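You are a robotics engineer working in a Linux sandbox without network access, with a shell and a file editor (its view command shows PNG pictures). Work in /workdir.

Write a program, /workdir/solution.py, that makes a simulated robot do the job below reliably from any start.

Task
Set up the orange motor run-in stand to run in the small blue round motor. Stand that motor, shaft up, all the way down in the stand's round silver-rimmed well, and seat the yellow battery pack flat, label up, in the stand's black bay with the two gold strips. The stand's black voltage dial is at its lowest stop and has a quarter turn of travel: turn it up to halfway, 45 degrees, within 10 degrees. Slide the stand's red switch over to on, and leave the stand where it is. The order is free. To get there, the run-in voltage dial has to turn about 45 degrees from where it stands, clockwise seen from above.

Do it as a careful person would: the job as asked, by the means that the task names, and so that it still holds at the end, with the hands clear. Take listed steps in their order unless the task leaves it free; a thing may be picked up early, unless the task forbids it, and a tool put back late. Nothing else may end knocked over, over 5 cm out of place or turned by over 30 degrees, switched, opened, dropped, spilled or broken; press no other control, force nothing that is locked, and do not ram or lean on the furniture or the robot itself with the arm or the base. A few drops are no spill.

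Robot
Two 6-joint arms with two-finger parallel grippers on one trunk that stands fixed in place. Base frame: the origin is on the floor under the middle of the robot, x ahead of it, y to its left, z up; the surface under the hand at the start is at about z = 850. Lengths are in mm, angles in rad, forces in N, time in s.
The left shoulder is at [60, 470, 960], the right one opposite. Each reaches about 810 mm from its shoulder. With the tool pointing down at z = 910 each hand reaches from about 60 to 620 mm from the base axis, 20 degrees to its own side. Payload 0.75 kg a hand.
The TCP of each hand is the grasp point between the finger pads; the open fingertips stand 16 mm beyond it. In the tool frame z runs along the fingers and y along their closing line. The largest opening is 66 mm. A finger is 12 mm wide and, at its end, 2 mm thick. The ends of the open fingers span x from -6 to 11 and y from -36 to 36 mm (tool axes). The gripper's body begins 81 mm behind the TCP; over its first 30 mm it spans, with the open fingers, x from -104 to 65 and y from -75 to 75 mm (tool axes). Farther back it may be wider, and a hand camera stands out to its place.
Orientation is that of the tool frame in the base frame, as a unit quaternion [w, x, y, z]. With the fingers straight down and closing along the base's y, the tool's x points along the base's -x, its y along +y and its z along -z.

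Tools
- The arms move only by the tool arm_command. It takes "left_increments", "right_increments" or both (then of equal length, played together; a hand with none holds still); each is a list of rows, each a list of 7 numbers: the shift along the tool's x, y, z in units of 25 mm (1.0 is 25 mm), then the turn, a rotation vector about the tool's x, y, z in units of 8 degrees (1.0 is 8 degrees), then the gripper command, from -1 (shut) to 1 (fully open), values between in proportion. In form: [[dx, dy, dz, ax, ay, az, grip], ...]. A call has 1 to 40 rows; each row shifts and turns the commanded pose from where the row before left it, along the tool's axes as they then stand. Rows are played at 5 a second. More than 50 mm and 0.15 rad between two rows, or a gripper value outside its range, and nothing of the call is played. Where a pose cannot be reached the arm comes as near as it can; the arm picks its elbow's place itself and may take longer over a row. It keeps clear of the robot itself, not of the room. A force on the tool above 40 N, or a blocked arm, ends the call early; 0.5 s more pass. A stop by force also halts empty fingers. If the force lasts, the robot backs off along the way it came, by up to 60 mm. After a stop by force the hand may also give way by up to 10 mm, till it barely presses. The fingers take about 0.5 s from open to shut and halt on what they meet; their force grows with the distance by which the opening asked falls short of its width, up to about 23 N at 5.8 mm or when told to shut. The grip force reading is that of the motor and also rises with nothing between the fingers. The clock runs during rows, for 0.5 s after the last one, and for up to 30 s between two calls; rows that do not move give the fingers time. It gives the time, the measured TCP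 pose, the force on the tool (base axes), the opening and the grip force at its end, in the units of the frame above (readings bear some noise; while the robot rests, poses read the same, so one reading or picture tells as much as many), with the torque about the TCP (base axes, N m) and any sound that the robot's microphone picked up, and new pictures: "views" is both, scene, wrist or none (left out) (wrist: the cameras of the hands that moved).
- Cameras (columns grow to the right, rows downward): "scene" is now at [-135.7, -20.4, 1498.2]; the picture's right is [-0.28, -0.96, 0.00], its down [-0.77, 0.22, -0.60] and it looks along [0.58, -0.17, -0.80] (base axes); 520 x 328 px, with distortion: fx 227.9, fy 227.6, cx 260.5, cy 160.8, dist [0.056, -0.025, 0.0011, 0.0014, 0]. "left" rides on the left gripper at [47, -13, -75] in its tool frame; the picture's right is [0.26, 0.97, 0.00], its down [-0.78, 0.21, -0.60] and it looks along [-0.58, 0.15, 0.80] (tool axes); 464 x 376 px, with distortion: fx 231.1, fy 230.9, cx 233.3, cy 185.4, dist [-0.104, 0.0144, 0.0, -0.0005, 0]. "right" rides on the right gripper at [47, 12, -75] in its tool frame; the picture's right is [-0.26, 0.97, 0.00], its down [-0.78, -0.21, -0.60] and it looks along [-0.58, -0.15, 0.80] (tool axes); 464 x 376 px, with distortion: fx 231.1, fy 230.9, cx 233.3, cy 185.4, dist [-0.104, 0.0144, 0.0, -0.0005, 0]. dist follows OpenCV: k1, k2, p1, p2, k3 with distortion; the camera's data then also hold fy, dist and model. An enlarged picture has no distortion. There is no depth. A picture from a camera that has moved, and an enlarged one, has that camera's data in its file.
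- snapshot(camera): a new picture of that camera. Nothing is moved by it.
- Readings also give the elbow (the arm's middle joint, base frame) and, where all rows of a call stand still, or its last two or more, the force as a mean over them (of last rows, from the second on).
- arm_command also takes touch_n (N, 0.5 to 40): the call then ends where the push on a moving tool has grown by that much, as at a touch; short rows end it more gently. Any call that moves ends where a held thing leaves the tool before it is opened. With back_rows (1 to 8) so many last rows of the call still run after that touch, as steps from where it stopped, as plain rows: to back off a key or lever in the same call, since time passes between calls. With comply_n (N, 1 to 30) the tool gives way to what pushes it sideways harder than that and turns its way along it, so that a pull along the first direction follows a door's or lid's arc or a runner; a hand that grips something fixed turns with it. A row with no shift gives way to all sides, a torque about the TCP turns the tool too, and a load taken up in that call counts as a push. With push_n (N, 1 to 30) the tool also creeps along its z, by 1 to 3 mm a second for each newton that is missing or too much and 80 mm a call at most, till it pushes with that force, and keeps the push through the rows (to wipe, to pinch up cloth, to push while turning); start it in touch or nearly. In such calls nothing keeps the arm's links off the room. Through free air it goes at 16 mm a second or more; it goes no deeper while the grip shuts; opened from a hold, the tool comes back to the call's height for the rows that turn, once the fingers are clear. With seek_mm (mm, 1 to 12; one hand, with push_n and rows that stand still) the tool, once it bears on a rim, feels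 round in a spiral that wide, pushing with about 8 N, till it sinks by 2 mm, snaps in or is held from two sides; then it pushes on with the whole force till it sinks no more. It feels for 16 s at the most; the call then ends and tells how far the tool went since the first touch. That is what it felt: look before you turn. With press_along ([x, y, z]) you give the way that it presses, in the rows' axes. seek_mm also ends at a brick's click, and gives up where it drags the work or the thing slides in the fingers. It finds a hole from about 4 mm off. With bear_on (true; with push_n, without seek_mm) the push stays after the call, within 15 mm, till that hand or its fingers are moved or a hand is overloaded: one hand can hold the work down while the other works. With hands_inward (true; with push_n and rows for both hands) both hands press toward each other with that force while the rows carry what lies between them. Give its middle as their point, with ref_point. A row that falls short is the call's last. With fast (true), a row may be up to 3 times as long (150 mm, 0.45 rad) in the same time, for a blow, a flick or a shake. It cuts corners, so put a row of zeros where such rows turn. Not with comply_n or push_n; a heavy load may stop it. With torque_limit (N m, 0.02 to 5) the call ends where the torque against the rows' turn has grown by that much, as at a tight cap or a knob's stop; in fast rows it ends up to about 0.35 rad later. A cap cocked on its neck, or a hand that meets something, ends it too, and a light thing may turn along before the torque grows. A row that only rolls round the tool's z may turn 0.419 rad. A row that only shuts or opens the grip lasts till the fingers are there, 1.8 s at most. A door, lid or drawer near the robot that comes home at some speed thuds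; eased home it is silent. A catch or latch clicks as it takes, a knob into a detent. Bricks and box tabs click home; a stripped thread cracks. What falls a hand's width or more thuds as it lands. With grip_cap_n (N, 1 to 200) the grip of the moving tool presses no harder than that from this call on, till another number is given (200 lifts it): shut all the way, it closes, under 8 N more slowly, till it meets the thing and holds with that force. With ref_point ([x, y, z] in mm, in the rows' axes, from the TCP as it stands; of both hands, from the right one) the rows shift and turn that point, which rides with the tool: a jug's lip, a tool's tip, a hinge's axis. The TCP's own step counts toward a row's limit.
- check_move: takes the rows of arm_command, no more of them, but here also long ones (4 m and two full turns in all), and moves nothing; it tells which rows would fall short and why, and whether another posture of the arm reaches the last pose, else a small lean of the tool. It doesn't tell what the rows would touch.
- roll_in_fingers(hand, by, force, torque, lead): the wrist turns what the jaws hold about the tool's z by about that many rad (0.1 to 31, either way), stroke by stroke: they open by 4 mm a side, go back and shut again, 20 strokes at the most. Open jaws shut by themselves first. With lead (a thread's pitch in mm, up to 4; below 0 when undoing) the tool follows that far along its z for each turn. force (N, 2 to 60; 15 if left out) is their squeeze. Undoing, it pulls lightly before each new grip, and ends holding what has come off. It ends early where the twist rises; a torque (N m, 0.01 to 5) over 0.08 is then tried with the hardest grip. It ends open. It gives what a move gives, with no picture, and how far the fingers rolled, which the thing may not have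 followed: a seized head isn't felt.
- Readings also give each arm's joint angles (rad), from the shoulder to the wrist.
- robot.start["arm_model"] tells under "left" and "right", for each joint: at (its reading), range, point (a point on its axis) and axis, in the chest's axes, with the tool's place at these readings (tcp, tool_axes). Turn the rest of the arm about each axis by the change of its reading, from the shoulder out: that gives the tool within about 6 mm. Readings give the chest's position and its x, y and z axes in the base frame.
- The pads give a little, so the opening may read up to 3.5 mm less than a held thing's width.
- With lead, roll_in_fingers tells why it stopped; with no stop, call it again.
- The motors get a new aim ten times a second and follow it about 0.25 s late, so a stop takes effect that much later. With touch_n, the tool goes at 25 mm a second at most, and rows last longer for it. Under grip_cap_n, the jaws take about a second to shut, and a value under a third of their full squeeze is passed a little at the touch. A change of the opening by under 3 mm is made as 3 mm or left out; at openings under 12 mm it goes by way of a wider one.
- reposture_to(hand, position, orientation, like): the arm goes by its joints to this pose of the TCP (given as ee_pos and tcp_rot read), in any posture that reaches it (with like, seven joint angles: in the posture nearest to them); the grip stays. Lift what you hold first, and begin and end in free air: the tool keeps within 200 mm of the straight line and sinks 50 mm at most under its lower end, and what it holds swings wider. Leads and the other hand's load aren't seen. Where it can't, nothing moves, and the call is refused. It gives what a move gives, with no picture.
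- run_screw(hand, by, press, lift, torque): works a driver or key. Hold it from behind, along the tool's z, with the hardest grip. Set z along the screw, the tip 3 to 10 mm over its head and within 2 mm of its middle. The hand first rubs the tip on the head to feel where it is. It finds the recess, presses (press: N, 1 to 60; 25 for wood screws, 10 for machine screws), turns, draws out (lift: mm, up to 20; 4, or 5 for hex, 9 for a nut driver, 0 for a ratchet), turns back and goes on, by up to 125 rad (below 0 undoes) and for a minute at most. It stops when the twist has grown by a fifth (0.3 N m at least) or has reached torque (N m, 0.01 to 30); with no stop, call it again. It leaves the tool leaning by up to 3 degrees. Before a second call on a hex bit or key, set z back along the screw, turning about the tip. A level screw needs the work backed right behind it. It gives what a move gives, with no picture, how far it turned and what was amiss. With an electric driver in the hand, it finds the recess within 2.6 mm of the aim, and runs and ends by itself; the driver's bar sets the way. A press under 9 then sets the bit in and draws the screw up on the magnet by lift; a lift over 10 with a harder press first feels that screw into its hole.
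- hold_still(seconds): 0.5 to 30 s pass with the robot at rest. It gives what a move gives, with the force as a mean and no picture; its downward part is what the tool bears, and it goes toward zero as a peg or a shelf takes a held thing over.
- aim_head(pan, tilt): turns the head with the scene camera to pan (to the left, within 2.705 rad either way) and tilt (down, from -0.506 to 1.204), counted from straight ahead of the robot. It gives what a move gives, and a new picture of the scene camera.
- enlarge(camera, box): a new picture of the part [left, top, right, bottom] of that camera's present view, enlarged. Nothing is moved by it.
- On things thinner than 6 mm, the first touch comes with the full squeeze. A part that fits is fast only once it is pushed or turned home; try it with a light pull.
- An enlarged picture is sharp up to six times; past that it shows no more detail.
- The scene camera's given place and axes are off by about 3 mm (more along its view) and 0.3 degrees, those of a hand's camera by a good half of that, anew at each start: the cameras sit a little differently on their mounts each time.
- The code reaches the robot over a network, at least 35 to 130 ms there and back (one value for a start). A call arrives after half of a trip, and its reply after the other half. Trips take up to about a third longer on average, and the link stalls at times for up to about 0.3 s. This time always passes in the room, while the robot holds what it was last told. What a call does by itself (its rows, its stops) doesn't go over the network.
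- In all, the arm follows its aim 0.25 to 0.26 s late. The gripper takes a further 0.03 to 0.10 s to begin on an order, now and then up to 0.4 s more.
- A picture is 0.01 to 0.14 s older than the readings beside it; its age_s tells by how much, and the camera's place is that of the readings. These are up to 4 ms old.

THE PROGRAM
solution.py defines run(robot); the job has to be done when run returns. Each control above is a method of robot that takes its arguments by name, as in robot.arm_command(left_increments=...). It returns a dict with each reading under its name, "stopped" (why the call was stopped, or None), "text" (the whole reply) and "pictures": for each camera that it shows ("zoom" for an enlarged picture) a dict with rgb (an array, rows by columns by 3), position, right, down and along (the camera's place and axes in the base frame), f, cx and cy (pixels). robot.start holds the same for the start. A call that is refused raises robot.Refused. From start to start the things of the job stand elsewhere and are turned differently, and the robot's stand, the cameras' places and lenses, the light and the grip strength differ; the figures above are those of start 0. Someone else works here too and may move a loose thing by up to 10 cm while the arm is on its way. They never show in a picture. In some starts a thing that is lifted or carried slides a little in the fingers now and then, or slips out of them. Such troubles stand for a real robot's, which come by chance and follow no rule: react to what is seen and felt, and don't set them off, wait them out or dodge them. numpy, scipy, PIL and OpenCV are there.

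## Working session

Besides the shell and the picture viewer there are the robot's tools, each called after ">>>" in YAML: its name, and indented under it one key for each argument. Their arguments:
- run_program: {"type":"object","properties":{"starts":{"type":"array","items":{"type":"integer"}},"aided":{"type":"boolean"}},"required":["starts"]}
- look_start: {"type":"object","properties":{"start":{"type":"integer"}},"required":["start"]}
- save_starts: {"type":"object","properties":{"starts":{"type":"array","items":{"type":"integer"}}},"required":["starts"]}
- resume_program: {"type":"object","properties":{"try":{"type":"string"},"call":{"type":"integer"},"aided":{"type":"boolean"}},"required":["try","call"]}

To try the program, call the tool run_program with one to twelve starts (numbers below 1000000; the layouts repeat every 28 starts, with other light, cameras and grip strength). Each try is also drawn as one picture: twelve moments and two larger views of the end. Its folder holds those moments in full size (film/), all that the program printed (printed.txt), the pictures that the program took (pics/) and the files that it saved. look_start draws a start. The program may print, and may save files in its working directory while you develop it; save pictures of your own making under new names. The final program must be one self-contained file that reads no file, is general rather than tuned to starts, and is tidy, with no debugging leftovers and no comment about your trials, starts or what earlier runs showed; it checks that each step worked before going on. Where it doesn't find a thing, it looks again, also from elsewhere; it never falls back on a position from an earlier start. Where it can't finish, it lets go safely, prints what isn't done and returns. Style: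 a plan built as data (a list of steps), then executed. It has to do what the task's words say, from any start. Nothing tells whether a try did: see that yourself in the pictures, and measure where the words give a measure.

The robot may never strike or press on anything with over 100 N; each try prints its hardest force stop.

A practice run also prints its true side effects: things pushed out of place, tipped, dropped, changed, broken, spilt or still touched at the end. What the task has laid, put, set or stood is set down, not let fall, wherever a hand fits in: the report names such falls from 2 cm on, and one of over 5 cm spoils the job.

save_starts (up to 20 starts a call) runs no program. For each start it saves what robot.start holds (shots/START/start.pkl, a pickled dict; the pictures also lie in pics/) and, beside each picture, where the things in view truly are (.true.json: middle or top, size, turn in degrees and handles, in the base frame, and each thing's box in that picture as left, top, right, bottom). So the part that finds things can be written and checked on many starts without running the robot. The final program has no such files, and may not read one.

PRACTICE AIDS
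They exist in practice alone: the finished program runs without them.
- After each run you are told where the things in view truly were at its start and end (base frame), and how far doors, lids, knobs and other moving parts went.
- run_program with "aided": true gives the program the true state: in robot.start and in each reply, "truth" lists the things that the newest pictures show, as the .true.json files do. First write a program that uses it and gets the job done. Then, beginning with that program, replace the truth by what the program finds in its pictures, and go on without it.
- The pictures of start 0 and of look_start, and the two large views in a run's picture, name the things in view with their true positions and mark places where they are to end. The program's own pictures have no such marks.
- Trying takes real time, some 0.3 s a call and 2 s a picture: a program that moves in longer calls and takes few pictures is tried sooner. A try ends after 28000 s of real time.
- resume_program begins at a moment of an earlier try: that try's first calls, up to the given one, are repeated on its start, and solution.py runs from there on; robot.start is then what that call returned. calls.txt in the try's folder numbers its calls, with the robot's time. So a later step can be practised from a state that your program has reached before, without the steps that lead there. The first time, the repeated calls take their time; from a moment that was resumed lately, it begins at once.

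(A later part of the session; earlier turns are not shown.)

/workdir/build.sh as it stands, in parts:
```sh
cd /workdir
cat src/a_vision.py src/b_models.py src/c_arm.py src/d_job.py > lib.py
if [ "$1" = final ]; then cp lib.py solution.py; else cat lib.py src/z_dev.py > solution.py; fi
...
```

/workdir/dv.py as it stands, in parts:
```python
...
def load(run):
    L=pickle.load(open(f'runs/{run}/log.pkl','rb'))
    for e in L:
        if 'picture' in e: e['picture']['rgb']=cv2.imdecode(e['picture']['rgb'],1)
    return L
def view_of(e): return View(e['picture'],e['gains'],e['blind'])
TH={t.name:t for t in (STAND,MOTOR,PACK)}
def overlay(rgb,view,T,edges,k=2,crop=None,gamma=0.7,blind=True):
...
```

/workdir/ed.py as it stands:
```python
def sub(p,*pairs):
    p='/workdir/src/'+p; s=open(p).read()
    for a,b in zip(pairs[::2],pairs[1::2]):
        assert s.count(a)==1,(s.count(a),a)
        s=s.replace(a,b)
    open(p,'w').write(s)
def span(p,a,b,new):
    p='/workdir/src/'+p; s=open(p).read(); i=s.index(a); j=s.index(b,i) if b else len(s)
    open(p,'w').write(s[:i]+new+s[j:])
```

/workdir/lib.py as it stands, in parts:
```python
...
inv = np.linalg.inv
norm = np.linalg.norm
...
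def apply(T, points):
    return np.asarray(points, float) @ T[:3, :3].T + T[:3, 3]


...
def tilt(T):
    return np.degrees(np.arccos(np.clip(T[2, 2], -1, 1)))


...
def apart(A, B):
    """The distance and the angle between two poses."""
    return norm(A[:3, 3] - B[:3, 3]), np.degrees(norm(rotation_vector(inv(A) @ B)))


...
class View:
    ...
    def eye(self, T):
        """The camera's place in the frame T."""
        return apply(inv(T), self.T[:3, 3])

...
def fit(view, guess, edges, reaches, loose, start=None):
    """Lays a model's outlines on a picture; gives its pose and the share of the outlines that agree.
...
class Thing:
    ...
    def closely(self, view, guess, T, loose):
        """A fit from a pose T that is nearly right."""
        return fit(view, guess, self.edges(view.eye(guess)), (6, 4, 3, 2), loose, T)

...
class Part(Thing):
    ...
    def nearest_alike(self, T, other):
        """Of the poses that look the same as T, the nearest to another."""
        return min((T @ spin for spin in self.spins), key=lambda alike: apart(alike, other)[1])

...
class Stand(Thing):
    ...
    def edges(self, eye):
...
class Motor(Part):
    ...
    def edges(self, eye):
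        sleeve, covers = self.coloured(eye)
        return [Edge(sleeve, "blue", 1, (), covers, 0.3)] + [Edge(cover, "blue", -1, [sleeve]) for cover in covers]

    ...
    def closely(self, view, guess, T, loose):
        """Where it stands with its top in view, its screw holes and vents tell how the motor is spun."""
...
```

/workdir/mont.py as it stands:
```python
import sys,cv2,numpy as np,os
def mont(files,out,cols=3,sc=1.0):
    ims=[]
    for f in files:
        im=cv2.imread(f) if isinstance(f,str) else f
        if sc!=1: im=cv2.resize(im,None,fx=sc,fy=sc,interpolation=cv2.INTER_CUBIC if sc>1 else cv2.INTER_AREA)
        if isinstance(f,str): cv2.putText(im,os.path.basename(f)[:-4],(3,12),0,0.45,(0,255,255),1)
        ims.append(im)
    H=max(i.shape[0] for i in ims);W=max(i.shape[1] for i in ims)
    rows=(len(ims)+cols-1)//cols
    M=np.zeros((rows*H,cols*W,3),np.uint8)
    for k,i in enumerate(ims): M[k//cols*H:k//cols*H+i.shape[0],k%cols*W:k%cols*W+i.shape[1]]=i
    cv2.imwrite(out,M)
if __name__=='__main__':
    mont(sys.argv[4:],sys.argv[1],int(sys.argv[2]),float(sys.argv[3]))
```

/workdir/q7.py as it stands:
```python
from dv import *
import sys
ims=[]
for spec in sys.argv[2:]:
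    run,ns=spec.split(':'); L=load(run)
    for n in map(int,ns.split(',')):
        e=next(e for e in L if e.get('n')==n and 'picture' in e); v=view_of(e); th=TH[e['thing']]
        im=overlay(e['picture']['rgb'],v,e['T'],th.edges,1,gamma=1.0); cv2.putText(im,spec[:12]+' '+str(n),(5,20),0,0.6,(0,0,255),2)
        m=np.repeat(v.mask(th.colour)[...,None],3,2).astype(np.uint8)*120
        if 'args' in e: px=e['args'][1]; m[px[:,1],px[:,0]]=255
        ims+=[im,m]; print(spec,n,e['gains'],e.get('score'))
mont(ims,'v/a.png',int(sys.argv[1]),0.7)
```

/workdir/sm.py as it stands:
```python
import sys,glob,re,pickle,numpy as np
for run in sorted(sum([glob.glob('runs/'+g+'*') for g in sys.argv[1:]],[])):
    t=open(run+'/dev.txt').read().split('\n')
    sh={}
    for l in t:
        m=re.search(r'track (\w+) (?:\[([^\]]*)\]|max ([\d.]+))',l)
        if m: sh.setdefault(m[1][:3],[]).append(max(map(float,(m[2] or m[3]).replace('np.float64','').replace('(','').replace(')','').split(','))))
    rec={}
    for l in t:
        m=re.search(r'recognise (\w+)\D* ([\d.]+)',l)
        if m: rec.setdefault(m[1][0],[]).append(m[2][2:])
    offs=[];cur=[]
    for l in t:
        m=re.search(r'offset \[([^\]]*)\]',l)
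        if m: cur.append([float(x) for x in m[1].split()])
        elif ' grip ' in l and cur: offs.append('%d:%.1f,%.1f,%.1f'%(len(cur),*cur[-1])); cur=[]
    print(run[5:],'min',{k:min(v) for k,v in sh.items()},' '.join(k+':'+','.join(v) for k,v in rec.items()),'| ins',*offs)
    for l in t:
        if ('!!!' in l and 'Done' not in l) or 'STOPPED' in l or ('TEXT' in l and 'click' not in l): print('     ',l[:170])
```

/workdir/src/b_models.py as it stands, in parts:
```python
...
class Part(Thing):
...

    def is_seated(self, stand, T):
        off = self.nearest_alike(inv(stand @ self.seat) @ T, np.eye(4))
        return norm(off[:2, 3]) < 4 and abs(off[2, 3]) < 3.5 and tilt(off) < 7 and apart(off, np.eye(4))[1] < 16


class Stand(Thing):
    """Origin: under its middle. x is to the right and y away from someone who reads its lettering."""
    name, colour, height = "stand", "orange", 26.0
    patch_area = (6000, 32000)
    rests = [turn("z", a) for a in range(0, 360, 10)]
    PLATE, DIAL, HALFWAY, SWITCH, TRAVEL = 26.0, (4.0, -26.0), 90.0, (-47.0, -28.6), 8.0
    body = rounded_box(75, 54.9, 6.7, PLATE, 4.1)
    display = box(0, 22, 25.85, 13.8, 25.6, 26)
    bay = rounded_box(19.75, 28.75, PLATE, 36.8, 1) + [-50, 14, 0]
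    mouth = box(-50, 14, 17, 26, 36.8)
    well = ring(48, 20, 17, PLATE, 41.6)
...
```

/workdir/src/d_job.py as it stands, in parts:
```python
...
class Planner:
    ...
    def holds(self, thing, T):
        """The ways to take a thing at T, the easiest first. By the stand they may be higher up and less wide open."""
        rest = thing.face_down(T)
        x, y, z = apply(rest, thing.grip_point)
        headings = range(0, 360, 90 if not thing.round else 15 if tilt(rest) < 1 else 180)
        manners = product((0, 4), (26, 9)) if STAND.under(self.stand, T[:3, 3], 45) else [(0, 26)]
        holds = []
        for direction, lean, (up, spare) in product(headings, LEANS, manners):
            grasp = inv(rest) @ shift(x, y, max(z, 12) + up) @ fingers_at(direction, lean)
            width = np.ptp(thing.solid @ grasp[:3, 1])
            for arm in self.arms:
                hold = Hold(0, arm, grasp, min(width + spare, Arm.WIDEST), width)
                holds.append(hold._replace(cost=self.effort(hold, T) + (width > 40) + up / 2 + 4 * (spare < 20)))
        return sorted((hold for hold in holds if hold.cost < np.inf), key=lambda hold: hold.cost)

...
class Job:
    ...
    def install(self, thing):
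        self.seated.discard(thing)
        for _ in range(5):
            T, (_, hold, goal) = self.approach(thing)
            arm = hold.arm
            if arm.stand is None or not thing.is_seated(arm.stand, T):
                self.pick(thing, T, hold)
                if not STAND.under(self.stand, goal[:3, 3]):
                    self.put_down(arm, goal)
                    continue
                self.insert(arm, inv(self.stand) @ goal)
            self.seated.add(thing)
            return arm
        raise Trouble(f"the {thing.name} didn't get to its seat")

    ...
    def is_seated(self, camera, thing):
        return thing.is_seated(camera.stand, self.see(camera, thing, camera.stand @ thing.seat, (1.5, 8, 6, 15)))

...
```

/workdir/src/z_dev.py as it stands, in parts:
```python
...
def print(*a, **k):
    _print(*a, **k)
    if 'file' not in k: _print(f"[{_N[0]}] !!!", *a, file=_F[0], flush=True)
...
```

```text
truly, parts that move: run-in voltage dial turns from 0 (shut) to 90 (open) degrees: 0 at the start, 0 to 46.8 on the way, 46.8 at the end; run-in stand switch slides from 0 (shut) to 8 (open) mm: 0 at the start, 0 to 8 on the way, 8 at the end; charger mode dial turns from 0 (shut) to 90 (open) degrees: 0 at the start, 0 to 0 on the way, 0 at the end; charger start key slides from 0 (shut) to 2 (open) mm: -0 at the start, -0 to -0 on the way, -0 at the end; front suspension arm turns from -2 (shut) to 11 (open) degrees: -0.1 at the start, -0.1 to -0.1 on the way, -0.1 at the end; front suspension arm turns from -2 (shut) to 11 (open) degrees: -0.1 at the start, -0.1 to -0.1 on the way, -0.1 at the end; steering knuckle turns from -25 (shut) to 25 (open) degrees: -0 at the start, -0 to -0 on the way, -0 at the end; tie rod slides from -7 (shut) to 7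 (open) mm: -0 at the start, -0 to -0 on the way, -0 at the end
Done: the battery pack lies in the bay.
Done: the motor stands in the well.
Done: the dial is at halfway.
Done: the switch is on.
calls 197 t 194.9 cpu 17

start 55: the program ran to its end; ended at 155 s after 181 calls; force stops 0; side effects: none; picture: runs/018_start55/film.png
truly, at the start (base frame, mm): brushed motor middle [213.0, -236.0, 866.0], turned -167.0 degrees; run-in stand motor well top [420.0, -148.0, 876.0], turned -90.0 degrees; battery pack middle [278.0, -38.0, 858.0], turned -64.0 degrees; run-in stand pack bay top [414.0, -50.0, 878.0], turned -90.0 degrees; run-in voltage dial middle [374.0, -104.0, 884.0], turned to 0.0 degrees (shut 0.0, open 90.0); run-in stand switch middle [372.0, -53.0, 880.0], slid to 0.0 (shut 0.0, open 8.0); front suspension arm middle [536.0, 464.0, 875.0], turned to -0.1 degrees (shut -2.0, open 11.0); ribbed front wheel middle [538.0, 498.0, 877.0], turned -3.0 degrees; tie rod middle [552.0, 469.0, 877.0], slid to -0.0 (shut -7.0, open 7.0); front suspension arm middle [538.0, 387.0, 875.0], turned to -0.1 degrees (shut -2.0, open 11.0); steering bellcrank middle [565.0, 416.0, 872.0], turned to -0.0 degrees (shut -25.0, open 25.0); ribbed front wheel middle [540.0, 350.0, 877.0], turned 0.0 degrees; drag link middle [578.0, 408.0, 879.0], slid to -0.0 (shut -6.0, open 6.0); servo horn middle [589.0, 415.0, 873.0], turned to -0.0 degrees (shut -30.0, open 30.0); motor run-in stand middle [400.0, -100.0, 871.0], turned -90.0 degrees; servo lead middle [613.0, 466.0, 872.0]
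truly, at the end (base frame, mm): brushed motor middle [421.0, -149.0, 892.0], turned -90.0 degrees; run-in stand motor well top [421.0, -150.0, 876.0], turned -89.0 degrees; battery pack middle [413.0, -52.0, 886.0], turned -92.0 degrees; run-in stand pack bay top [413.0, -52.0, 878.0], turned -89.0 degrees; run-in voltage dial middle [374.0, -107.0, 884.0], turned to 45.2 degrees (shut 0.0, open 90.0); run-in stand switch middle [371.0, -64.0, 880.0], slid to 8.0 (shut 0.0, open 8.0); motor shaft middle [421.0, -149.0, 913.0], turned to 27688.7 degrees (shut 0.0, open 360.0); front suspension arm middle [538.0, 387.0, 875.0], turned to -0.1 degrees (shut -2.0, open 11.0); front suspension arm middle [536.0, 464.0, 875.0], turned to -0.1 degrees (shut -2.0, open 11.0); battery pack middle [520.0, -400.0, 858.0], turned -20.0 degrees; ribbed front wheel middle [540.0, 350.0, 877.0], turned 0.0 degrees; ribbed front wheel middle [538.0, 498.0, 877.0], turned -3.0 degrees; tie rod middle [552.0, 469.0, 877.0], slid to -0.0 (shut -7.0, open 7.0); steering bellcrank middle [565.0, 416.0, 872.0], turned to -0.0 degrees (shut -25.0, open 25.0); drag link middle [578.0, 408.0, 879.0], slid to -0.0 (shut -6.0, open 6.0); motor run-in stand middle [400.0, -102.0, 871.0], turned -89.0 degrees
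truly, parts that move: run-in voltage dial turns from 0 (shut) to 90 (open) degrees: 0 at the start, 0 to 45.2 on the way, 45.2 at the end; run-in stand switch slides from 0 (shut) to 8 (open) mm: 0 at the start, 0 to 8 on the way, 8 at the end; front suspension arm turns from -2 (shut) to 11 (open) degrees: -0.1 at the start, -0.1 to -0.1 on the way, -0.1 at the end; tie rod slides from -7 (shut) to 7 (open) mm: -0 at the start, -0 to -0 on the way, -0 at the end; front suspension arm turns from -2 (shut) to 11 (open) degrees: -0.1 at the start, -0.1 to -0.1 on the way, -0.1 at the end; steering bellcrank turns from -25 (shut) to 25 (open) degrees: -0 at the start, -0 to -0 on the way, -0 at the end; drag link slides from -6 (shut) to 6 (open) mm: -0 at the start, -0 to -0 on the way, -0 at the end; servo horn turns from -30 (shut) to 30 (open) degrees: -0 at the start, -0 to -0 on the way, -0 at the end
Trouble before the battery pack lies in the bay: the battery pack isn't seen where it was expected
Done: the battery pack lies in the bay.
Done: the motor stands in the well.
Done: the dial is at halfway.
Done: the switch is on.
calls 181 t 153.8 cpu 14

start 40: the program ran to its end; ended at 144 s after 157 calls; force stops 0; side effects: none; picture: runs/018_start40/film.png
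truly, at the start (base frame, mm): brushed motor middle [336.0, -296.0, 866.0], turned -161.0 degrees; run-in stand motor well top [420.0, -98.0, 876.0], turned -90.0 degrees; battery pack middle [308.0, 145.0, 858.0], turned -139.0 degrees; run-in stand pack bay top [414.0, 0.0, 878.0], turned -90.0 degrees; run-in voltage dial middle [374.0, -54.0, 884.0], turned to 0.0 degrees (shut 0.0, open 90.0); run-in stand switch middle [372.0, -3.0, 880.0], slid to 0.0 (shut 0.0, open 8.0); motor run-in stand middle [400.0, -50.0, 871.0], turned -90.0 degrees; battery pack middle [515.0, -80.0, 858.0], turned -10.0 degrees; brushed motor middle [590.0, 80.0, 866.0], turned -90.0 degrees; battery pack middle [520.0, -350.0, 858.0], turned -20.0 degrees; battery pack middle [580.0, -50.0, 858.0], turned -82.0 degrees; charger mode dial middle [620.0, -220.0, 894.0], turned to 0.0 degrees (shut 0.0, open 90.0); charger start key middle [622.0, -258.0, 888.0], slid to -0.0 (shut 0.0, open 2.0); cross wrench middle [615.0, 221.0, 854.0], turned -104.0 degrees; pack charger middle [640.0, -210.0, 873.0], turned -90.0 degrees
truly, at the end (base frame, mm): brushed motor middle [421.0, -97.0, 892.0], turned -90.0 degrees; run-in stand motor well top [420.0, -98.0, 876.0], turned -90.0 degrees; battery pack middle [413.0, 0.0, 886.0], turned -92.0 degrees; run-in stand pack bay top [414.0, 0.0, 878.0], turned -90.0 degrees; run-in voltage dial middle [374.0, -54.0, 884.0], turned to 45.1 degrees (shut 0.0, open 90.0); run-in stand switch middle [372.0, -11.0, 880.0], slid to 8.0 (shut 0.0, open 8.0); battery pack middle [520.0, -350.0, 858.0], turned -20.0 degrees; ribbed front wheel middle [540.0, 400.0, 877.0], turned 0.0 degrees; front suspension arm middle [538.0, 437.0, 875.0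], turned to -0.1 degrees (shut -2.0, open 11.0); front suspension arm middle [536.0, 514.0, 875.0], turned to -0.1 degrees (shut -2.0, open 11.0); ribbed front wheel middle [538.0, 548.0, 877.0], turned -3.0 degrees; motor shaft middle [421.0, -97.0, 913.0], turned to 30782.5 degrees (shut 0.0, open 360.0)
truly, parts that move: run-in voltage dial turns from 0 (shut) to 90 (open) degrees: 0 at the start, 0 to 45.1 on the way, 45.1 at the end; run-in stand switch slides from 0 (shut) to 8 (open) mm: 0 at the start, 0 to 8 on the way, 8 at the end; charger mode dial turns from 0 (shut) to 90 (open) degrees: 0 at the start, 0 to 0 on the way, 0 at the end; charger start key slides from 0 (shut) to 2 (open) mm: -0 at the start, -0 to -0 on the way, -0 at the end; front suspension arm turns from -2 (shut) to 11 (open) degrees: -0.1 at the start, -0.1 to -0.1 on the way, -0.1 at the end; front suspension arm turns from -2 (shut) to 11 (open) degrees: -0.1 at the start, -0.1 to -0.1 on the way, -0.1 at the end; front suspension arm turns from -2 (shut) to 11 (open) degrees: -0.1 at the start, -0.1 to -0.1 on the way, -0.1 at the end; tie rod slides from -7 (shut) to 7 (open) mm: -0 at the start, -0 to -0 on the way, -0 at the end
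Done: the battery pack lies in the bay.
Done: the motor stands in the well.
Done: the dial is at halfway.
Done: the switch is on.
calls 157 t 142.3 cpu 10

start 41: the program ran to its end; ended at 160 s after 161 calls; force stops 0; side effects: none; picture: runs/018_start41/film.png
truly, at the start (base frame, mm): brushed motor middle [352.0, -293.0, 866.0], turned 80.0 degrees; run-in stand motor well top [470.0, -48.0, 876.0], turned -90.0 degrees; battery pack middle [479.0, 169.0, 858.0], turned -149.0 degrees; run-in stand pack bay top [464.0, 50.0, 878.0], turned -90.0 degrees; run-in voltage dial middle [424.0, -4.0, 884.0], turned to 0.0 degrees (shut 0.0, open 90.0); run-in stand switch middle [422.0, 47.0, 880.0], slid to 0.0 (shut 0.0, open 8.0); motor run-in stand middle [450.0, 0.0, 871.0], turned -90.0 degrees; battery pack middle [565.0, -30.0, 858.0], turned -10.0 degrees; brushed motor middle [640.0, 130.0, 866.0], turned -90.0 degrees; battery pack middle [630.0, 0.0, 858.0], turned -82.0 degrees; battery pack middle [570.0, -300.0, 858.0], turned -20.0 degrees
truly, at the end (base frame, mm): brushed motor middle [469.0, -49.0, 892.0], turned 90.0 degrees; run-in stand motor well top [470.0, -48.0, 876.0], turned -90.0 degrees; battery pack middle [464.0, 49.0, 886.0], turned -92.0 degrees; run-in stand pack bay top [464.0, 50.0, 878.0], turned -90.0 degrees; run-in voltage dial middle [424.0, -4.0, 884.0], turned to 43.7 degrees (shut 0.0, open 90.0); run-in stand switch middle [422.0, 39.0, 880.0], slid to 8.0 (shut 0.0, open 8.0); ribbed front wheel middle [590.0, 450.0, 877.0], turned 0.0 degrees; front suspension arm middle [588.0, 487.0, 875.0], turned to -0.1 degrees (shut -2.0, open 11.0); battery pack middle [570.0, -300.0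, 858.0], turned -20.0 degrees
truly, parts that move: run-in voltage dial turns from 0 (shut) to 90 (open) degrees: 0 at the start, 0 to 43.7 on the way, 43.7 at the end; run-in stand switch slides from 0 (shut) to 8 (open) mm: 0 at the start, 0 to 8 on the way, 8 at the end; front suspension arm turns from -2 (shut) to 11 (open) degrees: -0.1 at the start, -0.1 to -0.1 on the way, -0.1 at the end; tie rod slides from -7 (shut) to 7 (open) mm: -0 at the start, -0 to -0 on the way, -0 at the end; front suspension arm turns from -2 (shut) to 11 (open) degrees: -0.1 at the start, -0.1 to -0.1 on the way, -0.1 at the end; front suspension arm turns from -2 (shut) to 11 (open) degrees: -0.1 at the start, -0.1 to -0.1 on the way, -0.1 at the end; charger mode dial turns from 0 (shut) to 90 (open) degrees: 0 at the start, 0 to 0 on the way, 0 at the end; charger start key slides from 0 (shut) to 2 (open) mm: -0 at the start, -0 to -0 on the way, -0 at the end
Done: the battery pack lies in the bay.
Done: the motor stands in the well.
Done: the dial is at halfway.
Done: the switch is on.
calls 161 t 157.9 cpu 11

start 42: the program ran to its end; ended at 244 s after 249 calls; force stops 0; side effects: none; picture: runs/018_start42/film.png
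truly, at the start (base frame, mm): brushed motor middle [276.0, -136.0, 866.0], turned 176.0 degrees; run-in stand motor well top [470.0, -48.0, 876.0], turned -90.0 degrees; battery pack middle [354.0, 55.0, 858.0], turned 35.0 degrees; run-in stand pack bay top [464.0, 50.0, 878.0], turned -90.0 degrees; run-in voltage dial middle [424.0, -4.0, 884.0], turned to 0.0 degrees (shut 0.0, open 90.0); run-in stand switch middle [422.0, 47.0, 880.0], slid to 0.0 (shut 0.0, open 8.0); motor run-in stand middle [450.0, 0.0, 871.0], turned -90.0 degrees; battery pack middle [565.0, -30.0, 858.0], turned -10.0 degrees; battery pack middle [570.0, -300.0, 858.0], turned -20.0 degrees; brushed motor middle [640.0, 130.0, 866.0], turned -90.0 degrees
truly, at the end (base frame, mm): brushed motor middle [473.0, -47.0, 892.0], turned 91.0 degrees; run-in stand motor well top [472.0, -46.0, 876.0], turned -89.0 degrees; battery pack middle [464.0, 50.0, 886.0], turned -89.0 degrees; run-in stand pack bay top [464.0, 52.0, 878.0], turned -89.0 degrees; run-in voltage dial middle [425.0, -3.0, 884.0], turned to 44.8 degrees (shut 0.0, open 90.0); run-in stand switch middle [422.0, 40.0, 880.0], slid to 8.0 (shut 0.0, open 8.0); battery pack middle [570.0, -300.0, 858.0], turned -20.0 degrees; ribbed front wheel middle [590.0, 450.0, 877.0], turned 0.0 degrees; front suspension arm middle [588.0, 487.0, 875.0], turned to -0.1 degrees (shut -2.0, open 11.0)
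truly, parts that move: run-in voltage dial turns from 0 (shut) to 90 (open) degrees: 0 at the start, 0 to 44.8 on the way, 44.8 at the end; run-in stand switch slides from 0 (shut) to 8 (open) mm: 0 at the start, 0 to 8 on the way, 8 at the end; front suspension arm turns from -2 (shut) to 11 (open) degrees: -0.1 at the start, -0.1 to -0.1 on the way, -0.1 at the end; tie rod slides from -7 (shut) to 7 (open) mm: -0 at the start, -0 to -0 on the way, -0 at the end; charger mode dial turns from 0 (shut) to 90 (open) degrees: 0 at the start, 0 to 0 on the way, 0 at the end; charger start key slides from 0 (shut) to 2 (open) mm: -0 at the start, -0 to -0 on the way, -0 at the end; top drawer unit drawer slides from 0 (shut) to 335 (open) mm: 0 at the start, 0 to 0 on the way, 0 at the end; motor shaft turns from 0 (shut) to 360 (open) degrees: 0 at the start, 0 to 0 on the way, 0 at the end
Trouble before the battery pack lies in the bay: the battery pack isn't seen where it was expected
Trouble before the battery pack lies in the bay: the check failed
Trouble before the battery pack lies in the bay: no hand can take the battery pack as it lies
Trouble before the battery pack lies in the bay: no hand can take the battery pack as it lies
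Trouble before the battery pack lies in the bay: no hand can take the battery pack as it lies
Trouble before the battery pack lies in the bay: no hand can take the battery pack as it lies
Done: the battery pack lies in the bay.
Done: the motor stands in the well.
Done: the dial is at halfway.
Done: the switch is on.
calls 249 t 242.8 cpu 29

start 43: the program ran to its end; ended at 136 s after 157 calls; force stops 0; side effects: none; picture: runs/018_start43/film.png
truly, at the start (base frame, mm): brushed motor middle [258.0, -262.0, 866.0], turned -69.0 degrees; run-in stand motor well top [420.0, -98.0, 876.0], turned -90.0 degrees; battery pack middle [263.0, 34.0, 858.0], turned -40.0 degrees; run-in stand pack bay top [414.0, 0.0, 878.0], turned -90.0 degrees; run-in voltage dial middle [374.0, -54.0, 884.0], turned to 0.0 degrees (shut 0.0, open 90.0); run-in stand switch middle [371.0, -3.0, 880.0], slid to 0.0 (shut 0.0, open 8.0); motor run-in stand middle [400.0, -50.0, 871.0], turned -90.0 degrees; battery pack middle [515.0, -80.0, 858.0], turned -10.0 degrees; battery pack middle [520.0, -350.0, 858.0], turned -20.0 degrees; charger mode dial middle [620.0, -220.0, 894.0], turned to 0.0 degrees (shut 0.0, open 90.0); battery pack middle [580.0, -50.0, 858.0], turned -82.0 degrees; brushed motor middle [590.0, 80.0, 866.0], turned -90.0 degrees; charger start key middle [622.0, -258.0, 888.0], slid to -0.0 (shut 0.0, open 2.0); pack charger middle [640.0, -210.0, 873.0], turned -90.0 degrees
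truly, at the end (base frame, mm): brushed motor middle [421.0, -100.0, 892.0], turned -90.0 degrees; run-in stand motor well top [420.0, -99.0, 876.0], turned -89.0 degrees; battery pack middle [414.0, -1.0, 886.0], turned -89.0 degrees; run-in stand pack bay top [413.0, -1.0, 878.0], turned -89.0 degrees; run-in voltage dial middle [374.0, -56.0, 884.0], turned to 43.8 degrees (shut 0.0, open 90.0); run-in stand switch middle [371.0, -13.0, 880.0], slid to 8.0 (shut 0.0, open 8.0); ribbed front wheel middle [540.0, 400.0, 877.0], turned 0.0 degrees; front suspension arm middle [538.0, 437.0, 875.0], turned to -0.1 degrees (shut -2.0, open 11.0); battery pack middle [520.0, -350.0, 858.0], turned -20.0 degrees; front suspension arm middle [536.0, 514.0, 875.0], turned to -0.1 degrees (shut -2.0, open 11.0); motor shaft middle [421.0, -100.0, 913.0], turned to 28217.0 degrees (shut 0.0, open 360.0); ribbed front wheel middle [538.0, 548.0, 877.0], turned -3.0 degrees; drag link middle [579.0, 457.0, 879.0], slid to -0.0 (shut -6.0, open 6.0)
truly, parts that move: run-in voltage dial turns from 0 (shut) to 90 (open) degrees: 0 at the start, 0 to 43.8 on the way, 43.8 at the end; run-in stand switch slides from 0 (shut) to 8 (open) mm: 0 at the start, 0 to 8 on the way, 8 at the end; charger mode dial turns from 0 (shut) to 90 (open) degrees: 0 at the start, 0 to 0 on the way, 0 at the end; charger start key slides from 0 (shut) to 2 (open) mm: -0 at the start, -0 to -0 on the way, -0 at the end; front suspension arm turns from -2 (shut) to 11 (open) degrees: -0.1 at the start, -0.1 to -0.1 on the way, -0.1 at the end; front suspension arm turns from -2 (shut) to 11 (open) degrees: -0.1 at the start, -0.1 to -0.1 on the way, -0.1 at the end; drag link slides from -6 (shut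) to 6 (open) mm: -0 at the start, -0 to -0 on the way, -0 at the end; tie rod slides from -7 (shut) to 7 (open) mm: -0 at the start, -0 to -0 on the way, -0 at the end
Done: the battery pack lies in the bay.
Done: the motor stands in the well.
Done: the dial is at halfway.
Done: the switch is on.
calls 157 t 134.1 cpu 12
```

```bash
cd /workdir && python3 sm.py 018 | cut -c1-200; for s in 48 51 42; do echo == $s; grep -B9 -A0 "check failed" runs/018_start$s/dev.txt | cut -c1-170; done
```

```text
018_start40 min {'bat': 0.8, 'sta': 0.87, 'mot': 0.81} s:86,78 b:64,75 m:82,77 | ins 7:0.3,-1.2,6.3 7:0.7,-0.6,1.3
018_start41 min {'bat': 0.86, 'sta': 0.91, 'mot': 0.73} s:91,84 b:86,82 m:92,95 | ins 6:0.9,-0.5,5.0 7:-1.0,0.6,1.1
018_start42 min {'bat': 0.04, 'sta': 0.72, 'mot': 0.91} s:92,91,86,86,86,87,86,86 b:78,80,86,82,71,61,83,62,83,62,84,62,84 m:91,98 | ins 11:-0.1,-0.6,0.2 6:0.6,0.3,-0.1
      [52] !!! Trouble before the battery pack lies in the bay: the battery pack isn't seen where it was expected
      [123] !!! Trouble before the battery pack lies in the bay: the check failed
      [132] !!! Trouble before the battery pack lies in the bay: no hand can take the battery pack as it lies
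      [138] !!! Trouble before the battery pack lies in the bay: no hand can take the battery pack as it lies
      [144] !!! Trouble before the battery pack lies in the bay: no hand can take the battery pack as it lies
      [150] !!! Trouble before the battery pack lies in the bay: no hand can take the battery pack as it lies
018_start43 min {'bat': 0.75, 'sta': 0.95, 'mot': 0.88} s:95,86 b:87,71 m:89,85 | ins 6:0.9,0.2,4.4 8:0.7,0.4,0.8
018_start48 min {'bat': 0.03, 'sta': 0.95, 'mot': 0.86} s:95,95,90,89 b:83,69,84,73,83,74,59,87,49,73 m:93,94 | ins 6:0.1,-2.2,5.8 7:0.2,0.8,-0.0
      [55] !!! Trouble before the battery pack lies in the bay: the battery pack isn't seen where it was expected
      [111] !!! Trouble before the battery pack lies in the bay: the check failed
018_start49 min {'bat': 0.07, 'sta': 0.92, 'mot': 0.87} s:93,94,85 b:90,78,84,89 m:87,84 | ins 6:-0.3,-0.9,4.8 7:0.5,0.9,1.1
      [16] !!! Trouble before the battery pack lies in the bay: the battery pack isn't seen where it was expected
018_start50 min {'bat': 0.72, 'sta': 0.97, 'mot': 0.87} s:95,87 b:78,70 m:86,83 | ins 10:0.4,-0.8,1.4 7:0.4,-0.1,1.0
018_start51 min {'bat': 0.04, 'sta': 0.85, 'mot': 0.83} s:89,89,82,80 b:77,75,72,73,62,83,83 m:82,83 | ins 11:-0.9,0.1,5.3 7:-0.2,0.2,2.9
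      [17] !!! Trouble before the battery pack lies in the bay: the battery pack isn't seen where it was expected
      [88] !!! Trouble before the battery pack lies in the bay: the check failed
018_start52 min {'bat': 0.67, 'sta': 0.95, 'mot': 0.88} s:94,86 b:88,72 m:38,42,89,98 | ins 6:0.0,-0.7,3.3 7:0.8,-0.4,1.5
018_start53 min {'bat': 0.82, 'sta': 0.88, 'mot': 0.92} s:92,85 b:88,82 m:92,94 | ins 6:1.3,-0.4,5.3 7:0.1,0.2,1.3
018_start54 min {'bat': 0.52, 'sta': 0.88, 'mot': 0.89} s:79,68 b:84,59,57,42,81,73 m:94,95 | ins 6:-1.4,-0.4,4.6 7:0.4,0.1,0.4
018_start55 min {'bat': 0.06, 'sta': 0.92, 'mot': 0.87} s:95,95,89 b:87,87,74 m:35,87,83 | ins 10:0.6,0.4,5.9 7:-0.3,-0.7,0.2
      [13] !!! Trouble before the battery pack lies in the bay: the battery pack isn't seen where it was expected
== 48
[104]   track stand [0.98] [ 447.8 -101.6  848. ] tilt 1.8 hd -93.3 d [ 0.3 -0.4 -0.2]
[105] offset [ 0.1 -2.2  5.8] rv[-0.6  0.4 -0.5] in hand [ 7.8 -1.4 21.9]
[106] grip (33.8,) w 34.0 f 0.7 F [-1.4, -1.3, 5.5]
[107] t117 r move [0. 0. 6.] 0.0deg err [-0.6 -1.3 -5. ] 0.6deg F [ 2.  0. -8.] w 33.8
[108] grip (59.8,) w 59.8 f 0.0 F [0.9, 0.5, -7.5]
[109] t122 r move [-29.3   0.3  63.6] 0.0deg err [0.9 0.  1.4] 0.4deg F [-0. -2. -9.] w 59.8
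[110]   track stand [0.99] [ 446.9 -101.8  848.2] tilt 1.6 hd -93.3 d [-0.9 -0.2  0.2]
[111]   track battery max 0.8 of 4 [459.5 -52.7 879.5] tilt 2.4 hd -92.8 d [-4.7  0.6  2.5]
    seated? right [-0.4 -4.8  2.4] rv[-1.2 -0.4  0.5]
[111] !!! Trouble before the battery pack lies in the bay: the check failed
== 51
[81]   track stand [0.95] [403.3 -49.3 848.1] tilt 1.8 hd -90.4 d [-0.2 -0.3  0.1]
[82] offset [-0.9  0.1  5.3] rv[ 0.4 -1.2 -0.1] in hand [ 7.5 -0.8 22.3]
[83] grip (33.9,) w 33.9 f 0.1 F [4.9, -9.6, 2.8]
[84] t74 l move [0. 0. 6.] 0.0deg err [-0.6  1.  -4.8] 0.5deg F [-1.  4. -8.] w 33.9
[85] grip (59.9,) w 59.8 f 0.0 F [0.6, -2.1, -6.8]
[86] t79 l move [-36.4  -1.2  59.8] 0.0deg err [0.7 1.4 3. ] 0.3deg F [ 4. -8. -4.] w 59.8
[87]   track stand [0.86] [407.3 -50.2 845.7] tilt 2.0 hd -90.8 d [ 4.  -0.9 -2.4]
[88]   track battery max 0.81 of 4 [417.1   3.  878.9] tilt 1.8 hd -90.7 d [-4.   3.7  4.3]
    seated? left [-3.7 -3.9  4.4] rv[-1.   1.1  0.1]
[88] !!! Trouble before the battery pack lies in the bay: the check failed
== 42
[116]   track stand [0.95] [453.9   0.3 849.6] tilt 0.8 hd -88.8 d [-0.2 -0.2  0.2]
[117] offset [-0.1 -0.6  0.2] rv[ 0.  -0.8 -1. ] in hand [11.2 -0.6 26.3]
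[118] grip (33.9,) w 33.8 f 0.1 F [-1.3, 2.0, 0.5]
[119] t116 l move [0. 0. 6.] 0.0deg err [ 0.7  0.2 -3.5] 0.3deg F [ 2. -2. -7.] w 33.8
[120] grip (59.8,) w 59.8 f 0.2 F [4.7, -6.5, -4.2]
[121] t121 l move [-38.9   0.7  58.2] 0.0deg err [ 1.6  0.  -0.8] 0.3deg F [ 12. -16.  -3.] w 59.8
[122]   track stand [0.84] [459.5   2.6 847.5] tilt 2.0 hd -88.1 d [ 5.6  2.3 -2. ]
[123]   track battery [0.85] [466.9  53.1 879.7] tilt 0.7 hd -87.3 d [-3.9 -0.1  4.1]
    seated? left [ 0.  -3.8  4.3] rv[-1.6  1.   0.8]
[123] !!! Trouble before the battery pack lies in the bay: the check failed
```

```bash
cd /workdir && cat > t15.py <<'E'
from dv import *
import sys
R={}
for run in sorted(sum([glob.glob('runs/'+g+'*') for g in sys.argv[1:]],[])):
    for e in pickle.load(open(run+'/log.pkl','rb')):
        if e['kind']=='track' and e['loose'][0]==1.5 and e.get('T') is not None and e.get('stand') is not None:
            th=TH[e['thing']]; seat=e['stand']@th.seat; off=th.nearest_alike(inv(seat)@e['T'],np.eye(4))
            sight=apply(inv(seat),e['picture']['position'])-off[:3,3]
            aside=off[:2,3]-sight[:2]*off[2,3]/sight[2]
            R.setdefault((th.name[:3],'head' if e['tool'] is None else 'hand'),[]).append([*off[:3,3],*aside,norm(aside),tilt(off),apart(off,np.eye(4))[1],np.degrees(np.arctan2(norm(sight[:2]),sight[2]))])
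for k,v in R.items():
    v=np.array(v); print(k,len(v),'\n mean',v.mean(0),'\n sd  ',v.std(0),'\n max ',np.abs(v).max(0))
E
python3 t15.py 013 014 018
```

```text
('bat', 'hand') 34 
 mean [-0.37 -1.48  0.86 -0.44 -0.79  1.37  1.11  1.49 38.74] 
 sd   [0.93 1.4  1.24 0.95 0.95 0.85 0.43 0.66 4.19] 
 max  [ 3.66  4.78  4.4   4.13  3.01  4.13  1.92  3.13 44.3 ]
('mot', 'hand') 32 
 mean [-0.13  0.13 -0.59 -0.17 -0.23  0.77  0.31  0.8  32.52] 
 sd   [0.58 0.52 0.26 0.59 0.54 0.35 0.23 0.71 4.25] 
 max  [ 1.3   1.29  1.34  1.31  1.13  1.34  1.19  3.96 39.7 ]
('bat', 'head') 32 
 mean [ 0.34 -0.03 -0.77  0.33 -0.72  1.32  1.16  1.65 41.82] 
 sd   [0.76 0.15 1.07 0.77 1.03 0.73 0.76 1.09 1.2 ] 
 max  [ 1.72  0.35  3.18  1.73  2.96  3.16  3.74  4.14 44.  ]
('mot', 'head') 32 
 mean [-0.2   0.06 -1.13 -0.39 -0.95  1.15  0.98  1.41 42.48] 
 sd   [0.33 0.08 0.76 0.43 0.66 0.6  0.57 0.73 1.1 ] 
 max  [ 1.32  0.29  3.09  1.8   2.41  3.01  2.52  3.76 44.78]
```

```bash
cd /workdir && cat > t16.py <<'E'
from dv import *
import sys
for run in sorted(sum([glob.glob('runs/'+g+'*') for g in sys.argv[1:]],[])):
    for e in load(run[5:]):
        if e['kind']=='track' and e.get('T') is not None:
            th=TH[e['thing']]; d=apart(e['T'],e['guess'])[0]
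            if d<1.5: continue
            v=view_of(e); T=e['T']
            _,s1=fit(v,T,th.edges(v.eye(T)),(2,),(1e-3,1e-3,1e-3,1e-3))
            T2,s2=th.closely(v,e['guess'],T,e['loose']); T3,s3=th.closely(v,T,T,e['loose'])
            if apart(T3,T)[0]>1.0: print(run[5:],e['n'],th.name[:3],e['loose'],'d %.1f s %.2f | again %.1f %.2f | reguess %.1f %.2f'%(d,s1,apart(T2,T)[0],s2,apart(T3,T)[0],s3),T3[:3,3]-T[:3,3])
E
python3 t16.py 018 | cut -c1-150
```

```text
(no output)
```

```bash
cd /workdir && python3 - <<'E'
from dv import *
ims=[]
for run,ns in (('018_start51',(87,88)),('018_start42',(122,123))):
    for e in load(run):
        if e['kind']=='track' and e['n'] in ns:
            v=view_of(e); th=TH[e['thing']]
            im=overlay(e['picture']['rgb'],v,e['T'],th.edges,2,gamma=0.8,crop=(60,0,420,260)); ims.append(im)
mont(ims,'v/a.png',2,1.0)
E
```

```text
(no output)
```

View /workdir/v/a.png

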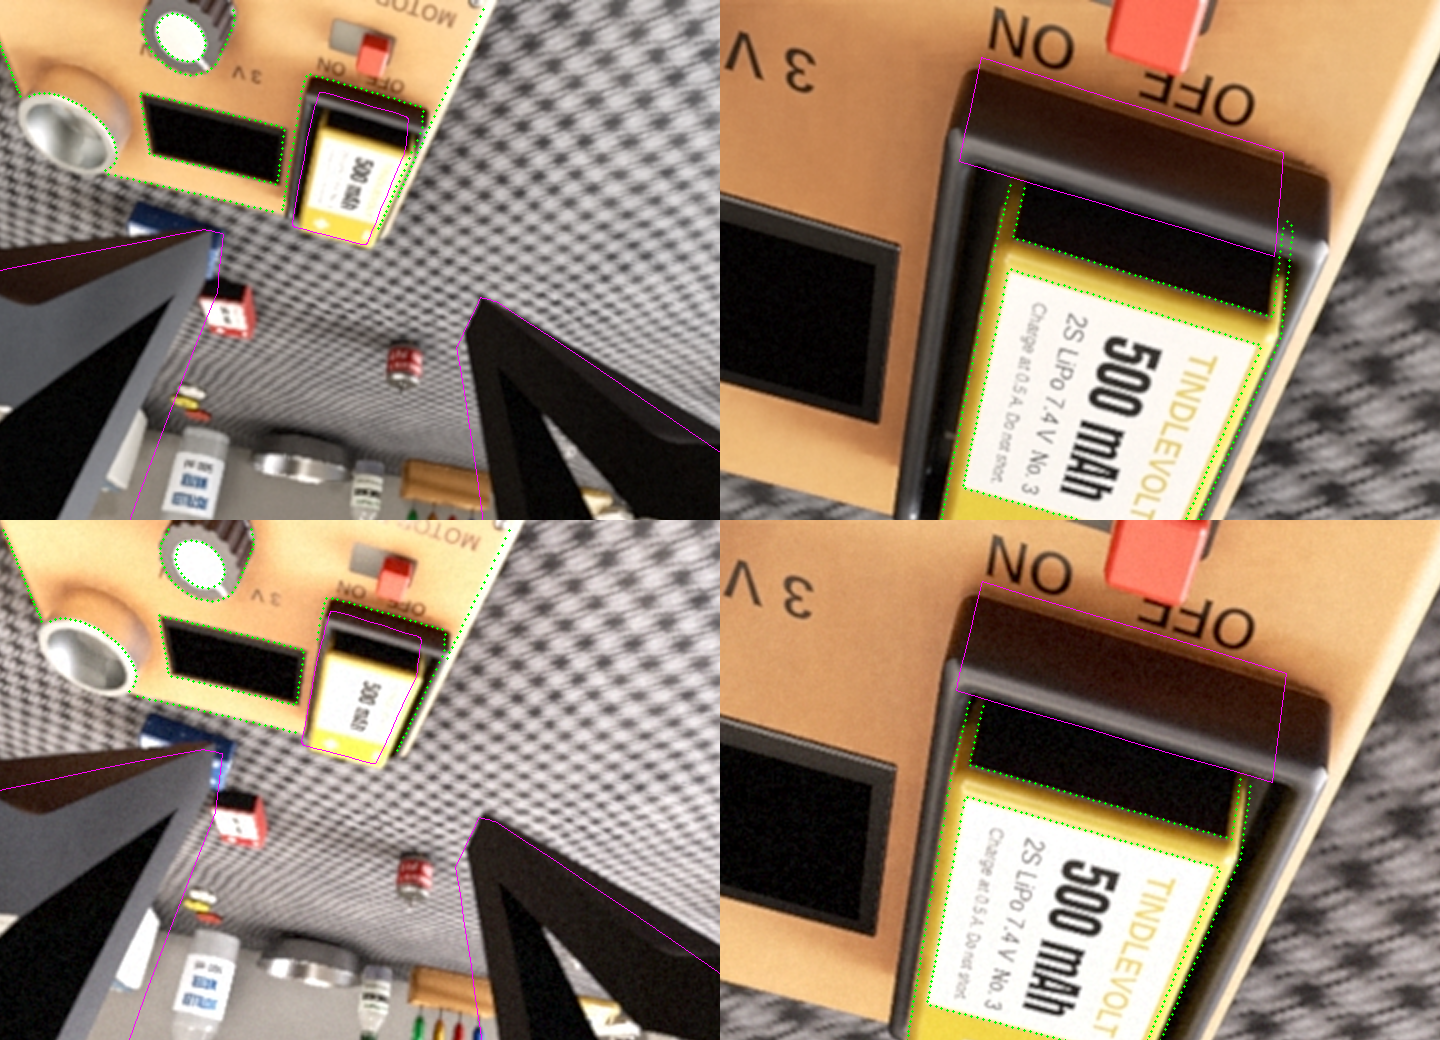

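```bash
cd /workdir && python3 - <<'E'
from ed import *
span('b_models.py','    def is_seated(self, stand, T):','\n\nclass Stand','''    def is_seated(self, camera, T):
        """A picture tells distance poorly, so T is judged where its line of sight meets the level of the seat."""
        seat = camera.stand @ self.seat
        off = self.nearest_alike(inv(seat) @ T, np.eye(4))
        sight = camera.view.eye(seat) - off[:3, 3]
        aside = off[:2, 3] - sight[:2] * off[2, 3] / sight[2]
        return norm(aside) < 5 and abs(off[2, 3]) < 6.5 and tilt(off) < 7 and apart(off, np.eye(4))[1] < 16
''')
sub('d_job.py','thing.is_seated(arm.stand, T)','thing.is_seated(arm, T)','thing.is_seated(camera.stand, self.see','thing.is_seated(camera, self.see','product((0, 4), (26, 9))','product((0, 5), (26, 9))')
E
sh build.sh; grep -E "offset|track stand" runs/018_start42/dev.txt | sed -n 1,26p | cut -c1-130; grep -E "recognise|next_carry|!!!" runs/018_start54/dev.txt | cut -c1-140
```

```text
[86]   track stand [0.97] [455.    1.2 849.4] tilt 1.0 hd -88.7 d [ 4.4  5.3 -0.6]
[87] offset [ 3.2 -3.2 47.7] rv[-1.1  0.8  0.2] in hand [10.7  0.1 27.4]
[89]   track stand [0.95] [455.    1.1 849.6] tilt 1.2 hd -88.6 d [ 0.  -0.2  0.2]
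[90] offset [ 0.2  1.3 33.8] rv[-1.1  1.1  0.5] in hand [10.2  0.6 27.5]
[92]   track stand [0.96] [454.4   0.6 849.1] tilt 0.9 hd -88.8 d [-0.6 -0.5 -0.5]
[93] offset [-1.2  0.3 17.4] rv[ 0.   0.1 -0.2] in hand [10.6  0.3 27.5]
[95]   track stand [0.96] [454.4   0.4 849.2] tilt 0.9 hd -88.8 d [-0.  -0.1  0.1]
[96] offset [-0.5  0.1 14.9] rv[ 0.2 -0.1 -0.3] in hand [10.7  0.1 27.6]
[98]   track stand [0.95] [454.3   0.4 849.4] tilt 0.9 hd -88.8 d [-0.  -0.   0.1]
[99] offset [ 0.5  0.5 10. ] rv[ 0.5 -0.5 -0.2] in hand [10.5  0.2 27.5]
[101]   track stand [0.95] [454.7   0.6 849.4] tilt 1.0 hd -88.8 d [0.4 0.3 0. ]
[102] offset [ 0.  -1.3 24.2] rv[-0.3  0.5  0.1] in hand [10.3  0.  27.2]
[104]   track stand [0.95] [454.6   0.6 849.3] tilt 0.9 hd -88.8 d [-0. -0. -0.]
[105] offset [ 1.5 -0.3 22.6] rv[ 0.2  0.1 -0.6] in hand [10.7  0.2 27.7]
[107]   track stand [0.96] [454.3   0.5 849.6] tilt 0.9 hd -88.8 d [-0.3 -0.1  0.3]
[108] offset [ 0.6 -0.1 15.7] rv[ 0.4 -0.4 -0.8] in hand [10.2  0.1 27.3]
[110]   track stand [0.94] [454.6   0.3 849.4] tilt 0.9 hd -88.8 d [ 0.3 -0.2 -0.2]
[111] offset [-0.5  0.1  9.5] rv[ 0.3 -0.3 -0.5] in hand [10.6  0.1 27.7]
[113]   track stand [0.94] [454.1   0.4 849.4] tilt 0.8 hd -88.8 d [-0.5  0.2 -0. ]
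[114] offset [ 0.  -0.   6.4] rv[ 0.1 -0.5 -0.7] in hand [10.9 -0.1 27. ]
[116]   track stand [0.95] [453.9   0.3 849.6] tilt 0.8 hd -88.8 d [-0.2 -0.2  0.2]
[117] offset [-0.1 -0.6  0.2] rv[ 0.  -0.8 -1. ] in hand [11.2 -0.6 26.3]
[122]   track stand [0.84] [459.5   2.6 847.5] tilt 2.0 hd -88.1 d [ 5.6  2.3 -2. ]
[180]   track stand max 0.74 of 4 [445.3   2.4 853.2] tilt 1.0 hd -86.9 d [-6.2  3.9  3.2]
[181] offset [ 3.6  2.4 45.4] rv[ 1.9 -0.5 -0.9] in hand [14.4 -0.7 35.3]
[183]   track stand max 0.74 of 4 [445.8   2.7 853.5] tilt 1.0 hd -86.9 d [0.5 0.3 0.4]
[6]   recognise stand 0.79 [451.2 -94.7 850. ] tilt 0 hd -90
[10]   recognise battery pack 0.84 [457.7  26.5 850. ] tilt 0 hd 159
[10] next_carry 8.5 right hd 69 lean 25 -> [ 339.7 -195.2  850. ] hd -75 lean 25 w 30/56
[14]   recognise battery pack 0.59 [456.5  20.6 851.1] tilt 4 hd 155
[14]   recognise battery pack 0.57 [456.2  20.1 852.1] tilt 4 hd 155
[14]   recognise battery pack LEAN 0.42 [455.5  18.3 851.5] tilt 4 hd -25
[49]   recognise battery pack 0.81 [ 346.1 -188.5  850. ] tilt 0 hd 21
[49] next_carry 1.7 right hd 111 lean 30 -> [465.  -44.6 878. ] hd 0 lean 30 w 30/56
[53]   recognise battery pack 0.73 [ 345.2 -187.5  852.9] tilt 3 hd 16
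[103]   recognise motor 0.94 [ 474.3 -275.   850. ] tilt 0 hd 95
[103] next_carry 0.1 right hd 5 lean 25 -> [ 471.5 -142.6  876. ] hd 0 lean 25 w 24/50
[106]   recognise motor 0.95 [ 470.3 -284.2  845.4] tilt 3 hd 90
[193]   recognise stand 0.68 [451.5 -95.9 850. ] tilt 0 hd -89
[197] !!! Done: the battery pack lies in the bay.
[197] !!! Done: the motor stands in the well.
[197] !!! Done: the dial is at halfway.
[197] !!! Done: the switch is on.
```

```bash
cd /workdir && grep "track batt" runs/018_start54/dev.txt | cut -c1-110 | head -12; grep -n "track stand" runs/018_start42/dev.txt | sed -n '13,15p' | cut -c1-100; python3 q7.py 4 018_start54:14,193 018_start42:180,183 >/dev/null
```

```text
[15]   track battery max 0.66 of 4 [457.1  21.7 849.1] tilt 4.4 hd 155.3 d [ 0.7  1.  -2. ]
[16]   track battery max 0.63 of 4 [457.   21.7 849.2] tilt 4.3 hd 155.3 d [-0.1  0.1  0.1]
[19]   track battery max 0.6 of 4 [458.2  21.6 849.8] tilt 3.9 hd 155.2 d [ 1.2 -0.1  0.6]
[22]   track battery max 0.59 of 4 [459.   20.6 849.9] tilt 3.8 hd 155.3 d [ 0.8 -1.   0.1]
[25]   track battery max 0.58 of 4 [458.9  20.8 849.8] tilt 3.9 hd 155.3 d [-0.1  0.2 -0.1]
[28]   track battery max 0.57 of 4 [458.9  20.4 849.6] tilt 3.9 hd 155.3 d [ 0.1 -0.4 -0.2]
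[32]   track battery max 0.52 of 4 [459.4  20.5 872. ] tilt 3.6 hd 155.0 d [ 1.5 -1.  -0.1]
[54]   track battery max 0.79 of 4 [ 345.1 -187.6  853. ] tilt 3.3 hd 16.5 d [-0.1 -0.1  0.2]
[55]   track battery max 0.79 of 4 [ 345.1 -187.6  853. ] tilt 3.3 hd 16.5 d [ 0. -0. -0.]
[58]   track battery [0.81] [ 346.4 -188.9  852.6] tilt 3.5 hd 16.6 d [ 1.3 -1.3 -0.4]
[61]   track battery [0.81] [ 346.5 -189.3  852.1] tilt 3.3 hd 16.5 d [ 0.1 -0.4 -0.5]
[64]   track battery max 0.78 of 4 [ 346.9 -190.1  852.3] tilt 3.4 hd 16.4 d [ 0.4 -0.8  0.2]
156:[180]   track stand max 0.74 of 4 [445.3   2.4 853.2] tilt 1.0 hd -86.9 d [-6.2  3.9  3.2]
160:[183]   track stand max 0.74 of 4 [445.8   2.7 853.5] tilt 1.0 hd -86.9 d [0.5 0.3 0.4]
164:[186]   track stand max 0.73 of 4 [445.7   2.4 853.4] tilt 1.1 hd -87.0 d [-0.1 -0.3 -0.1]
```

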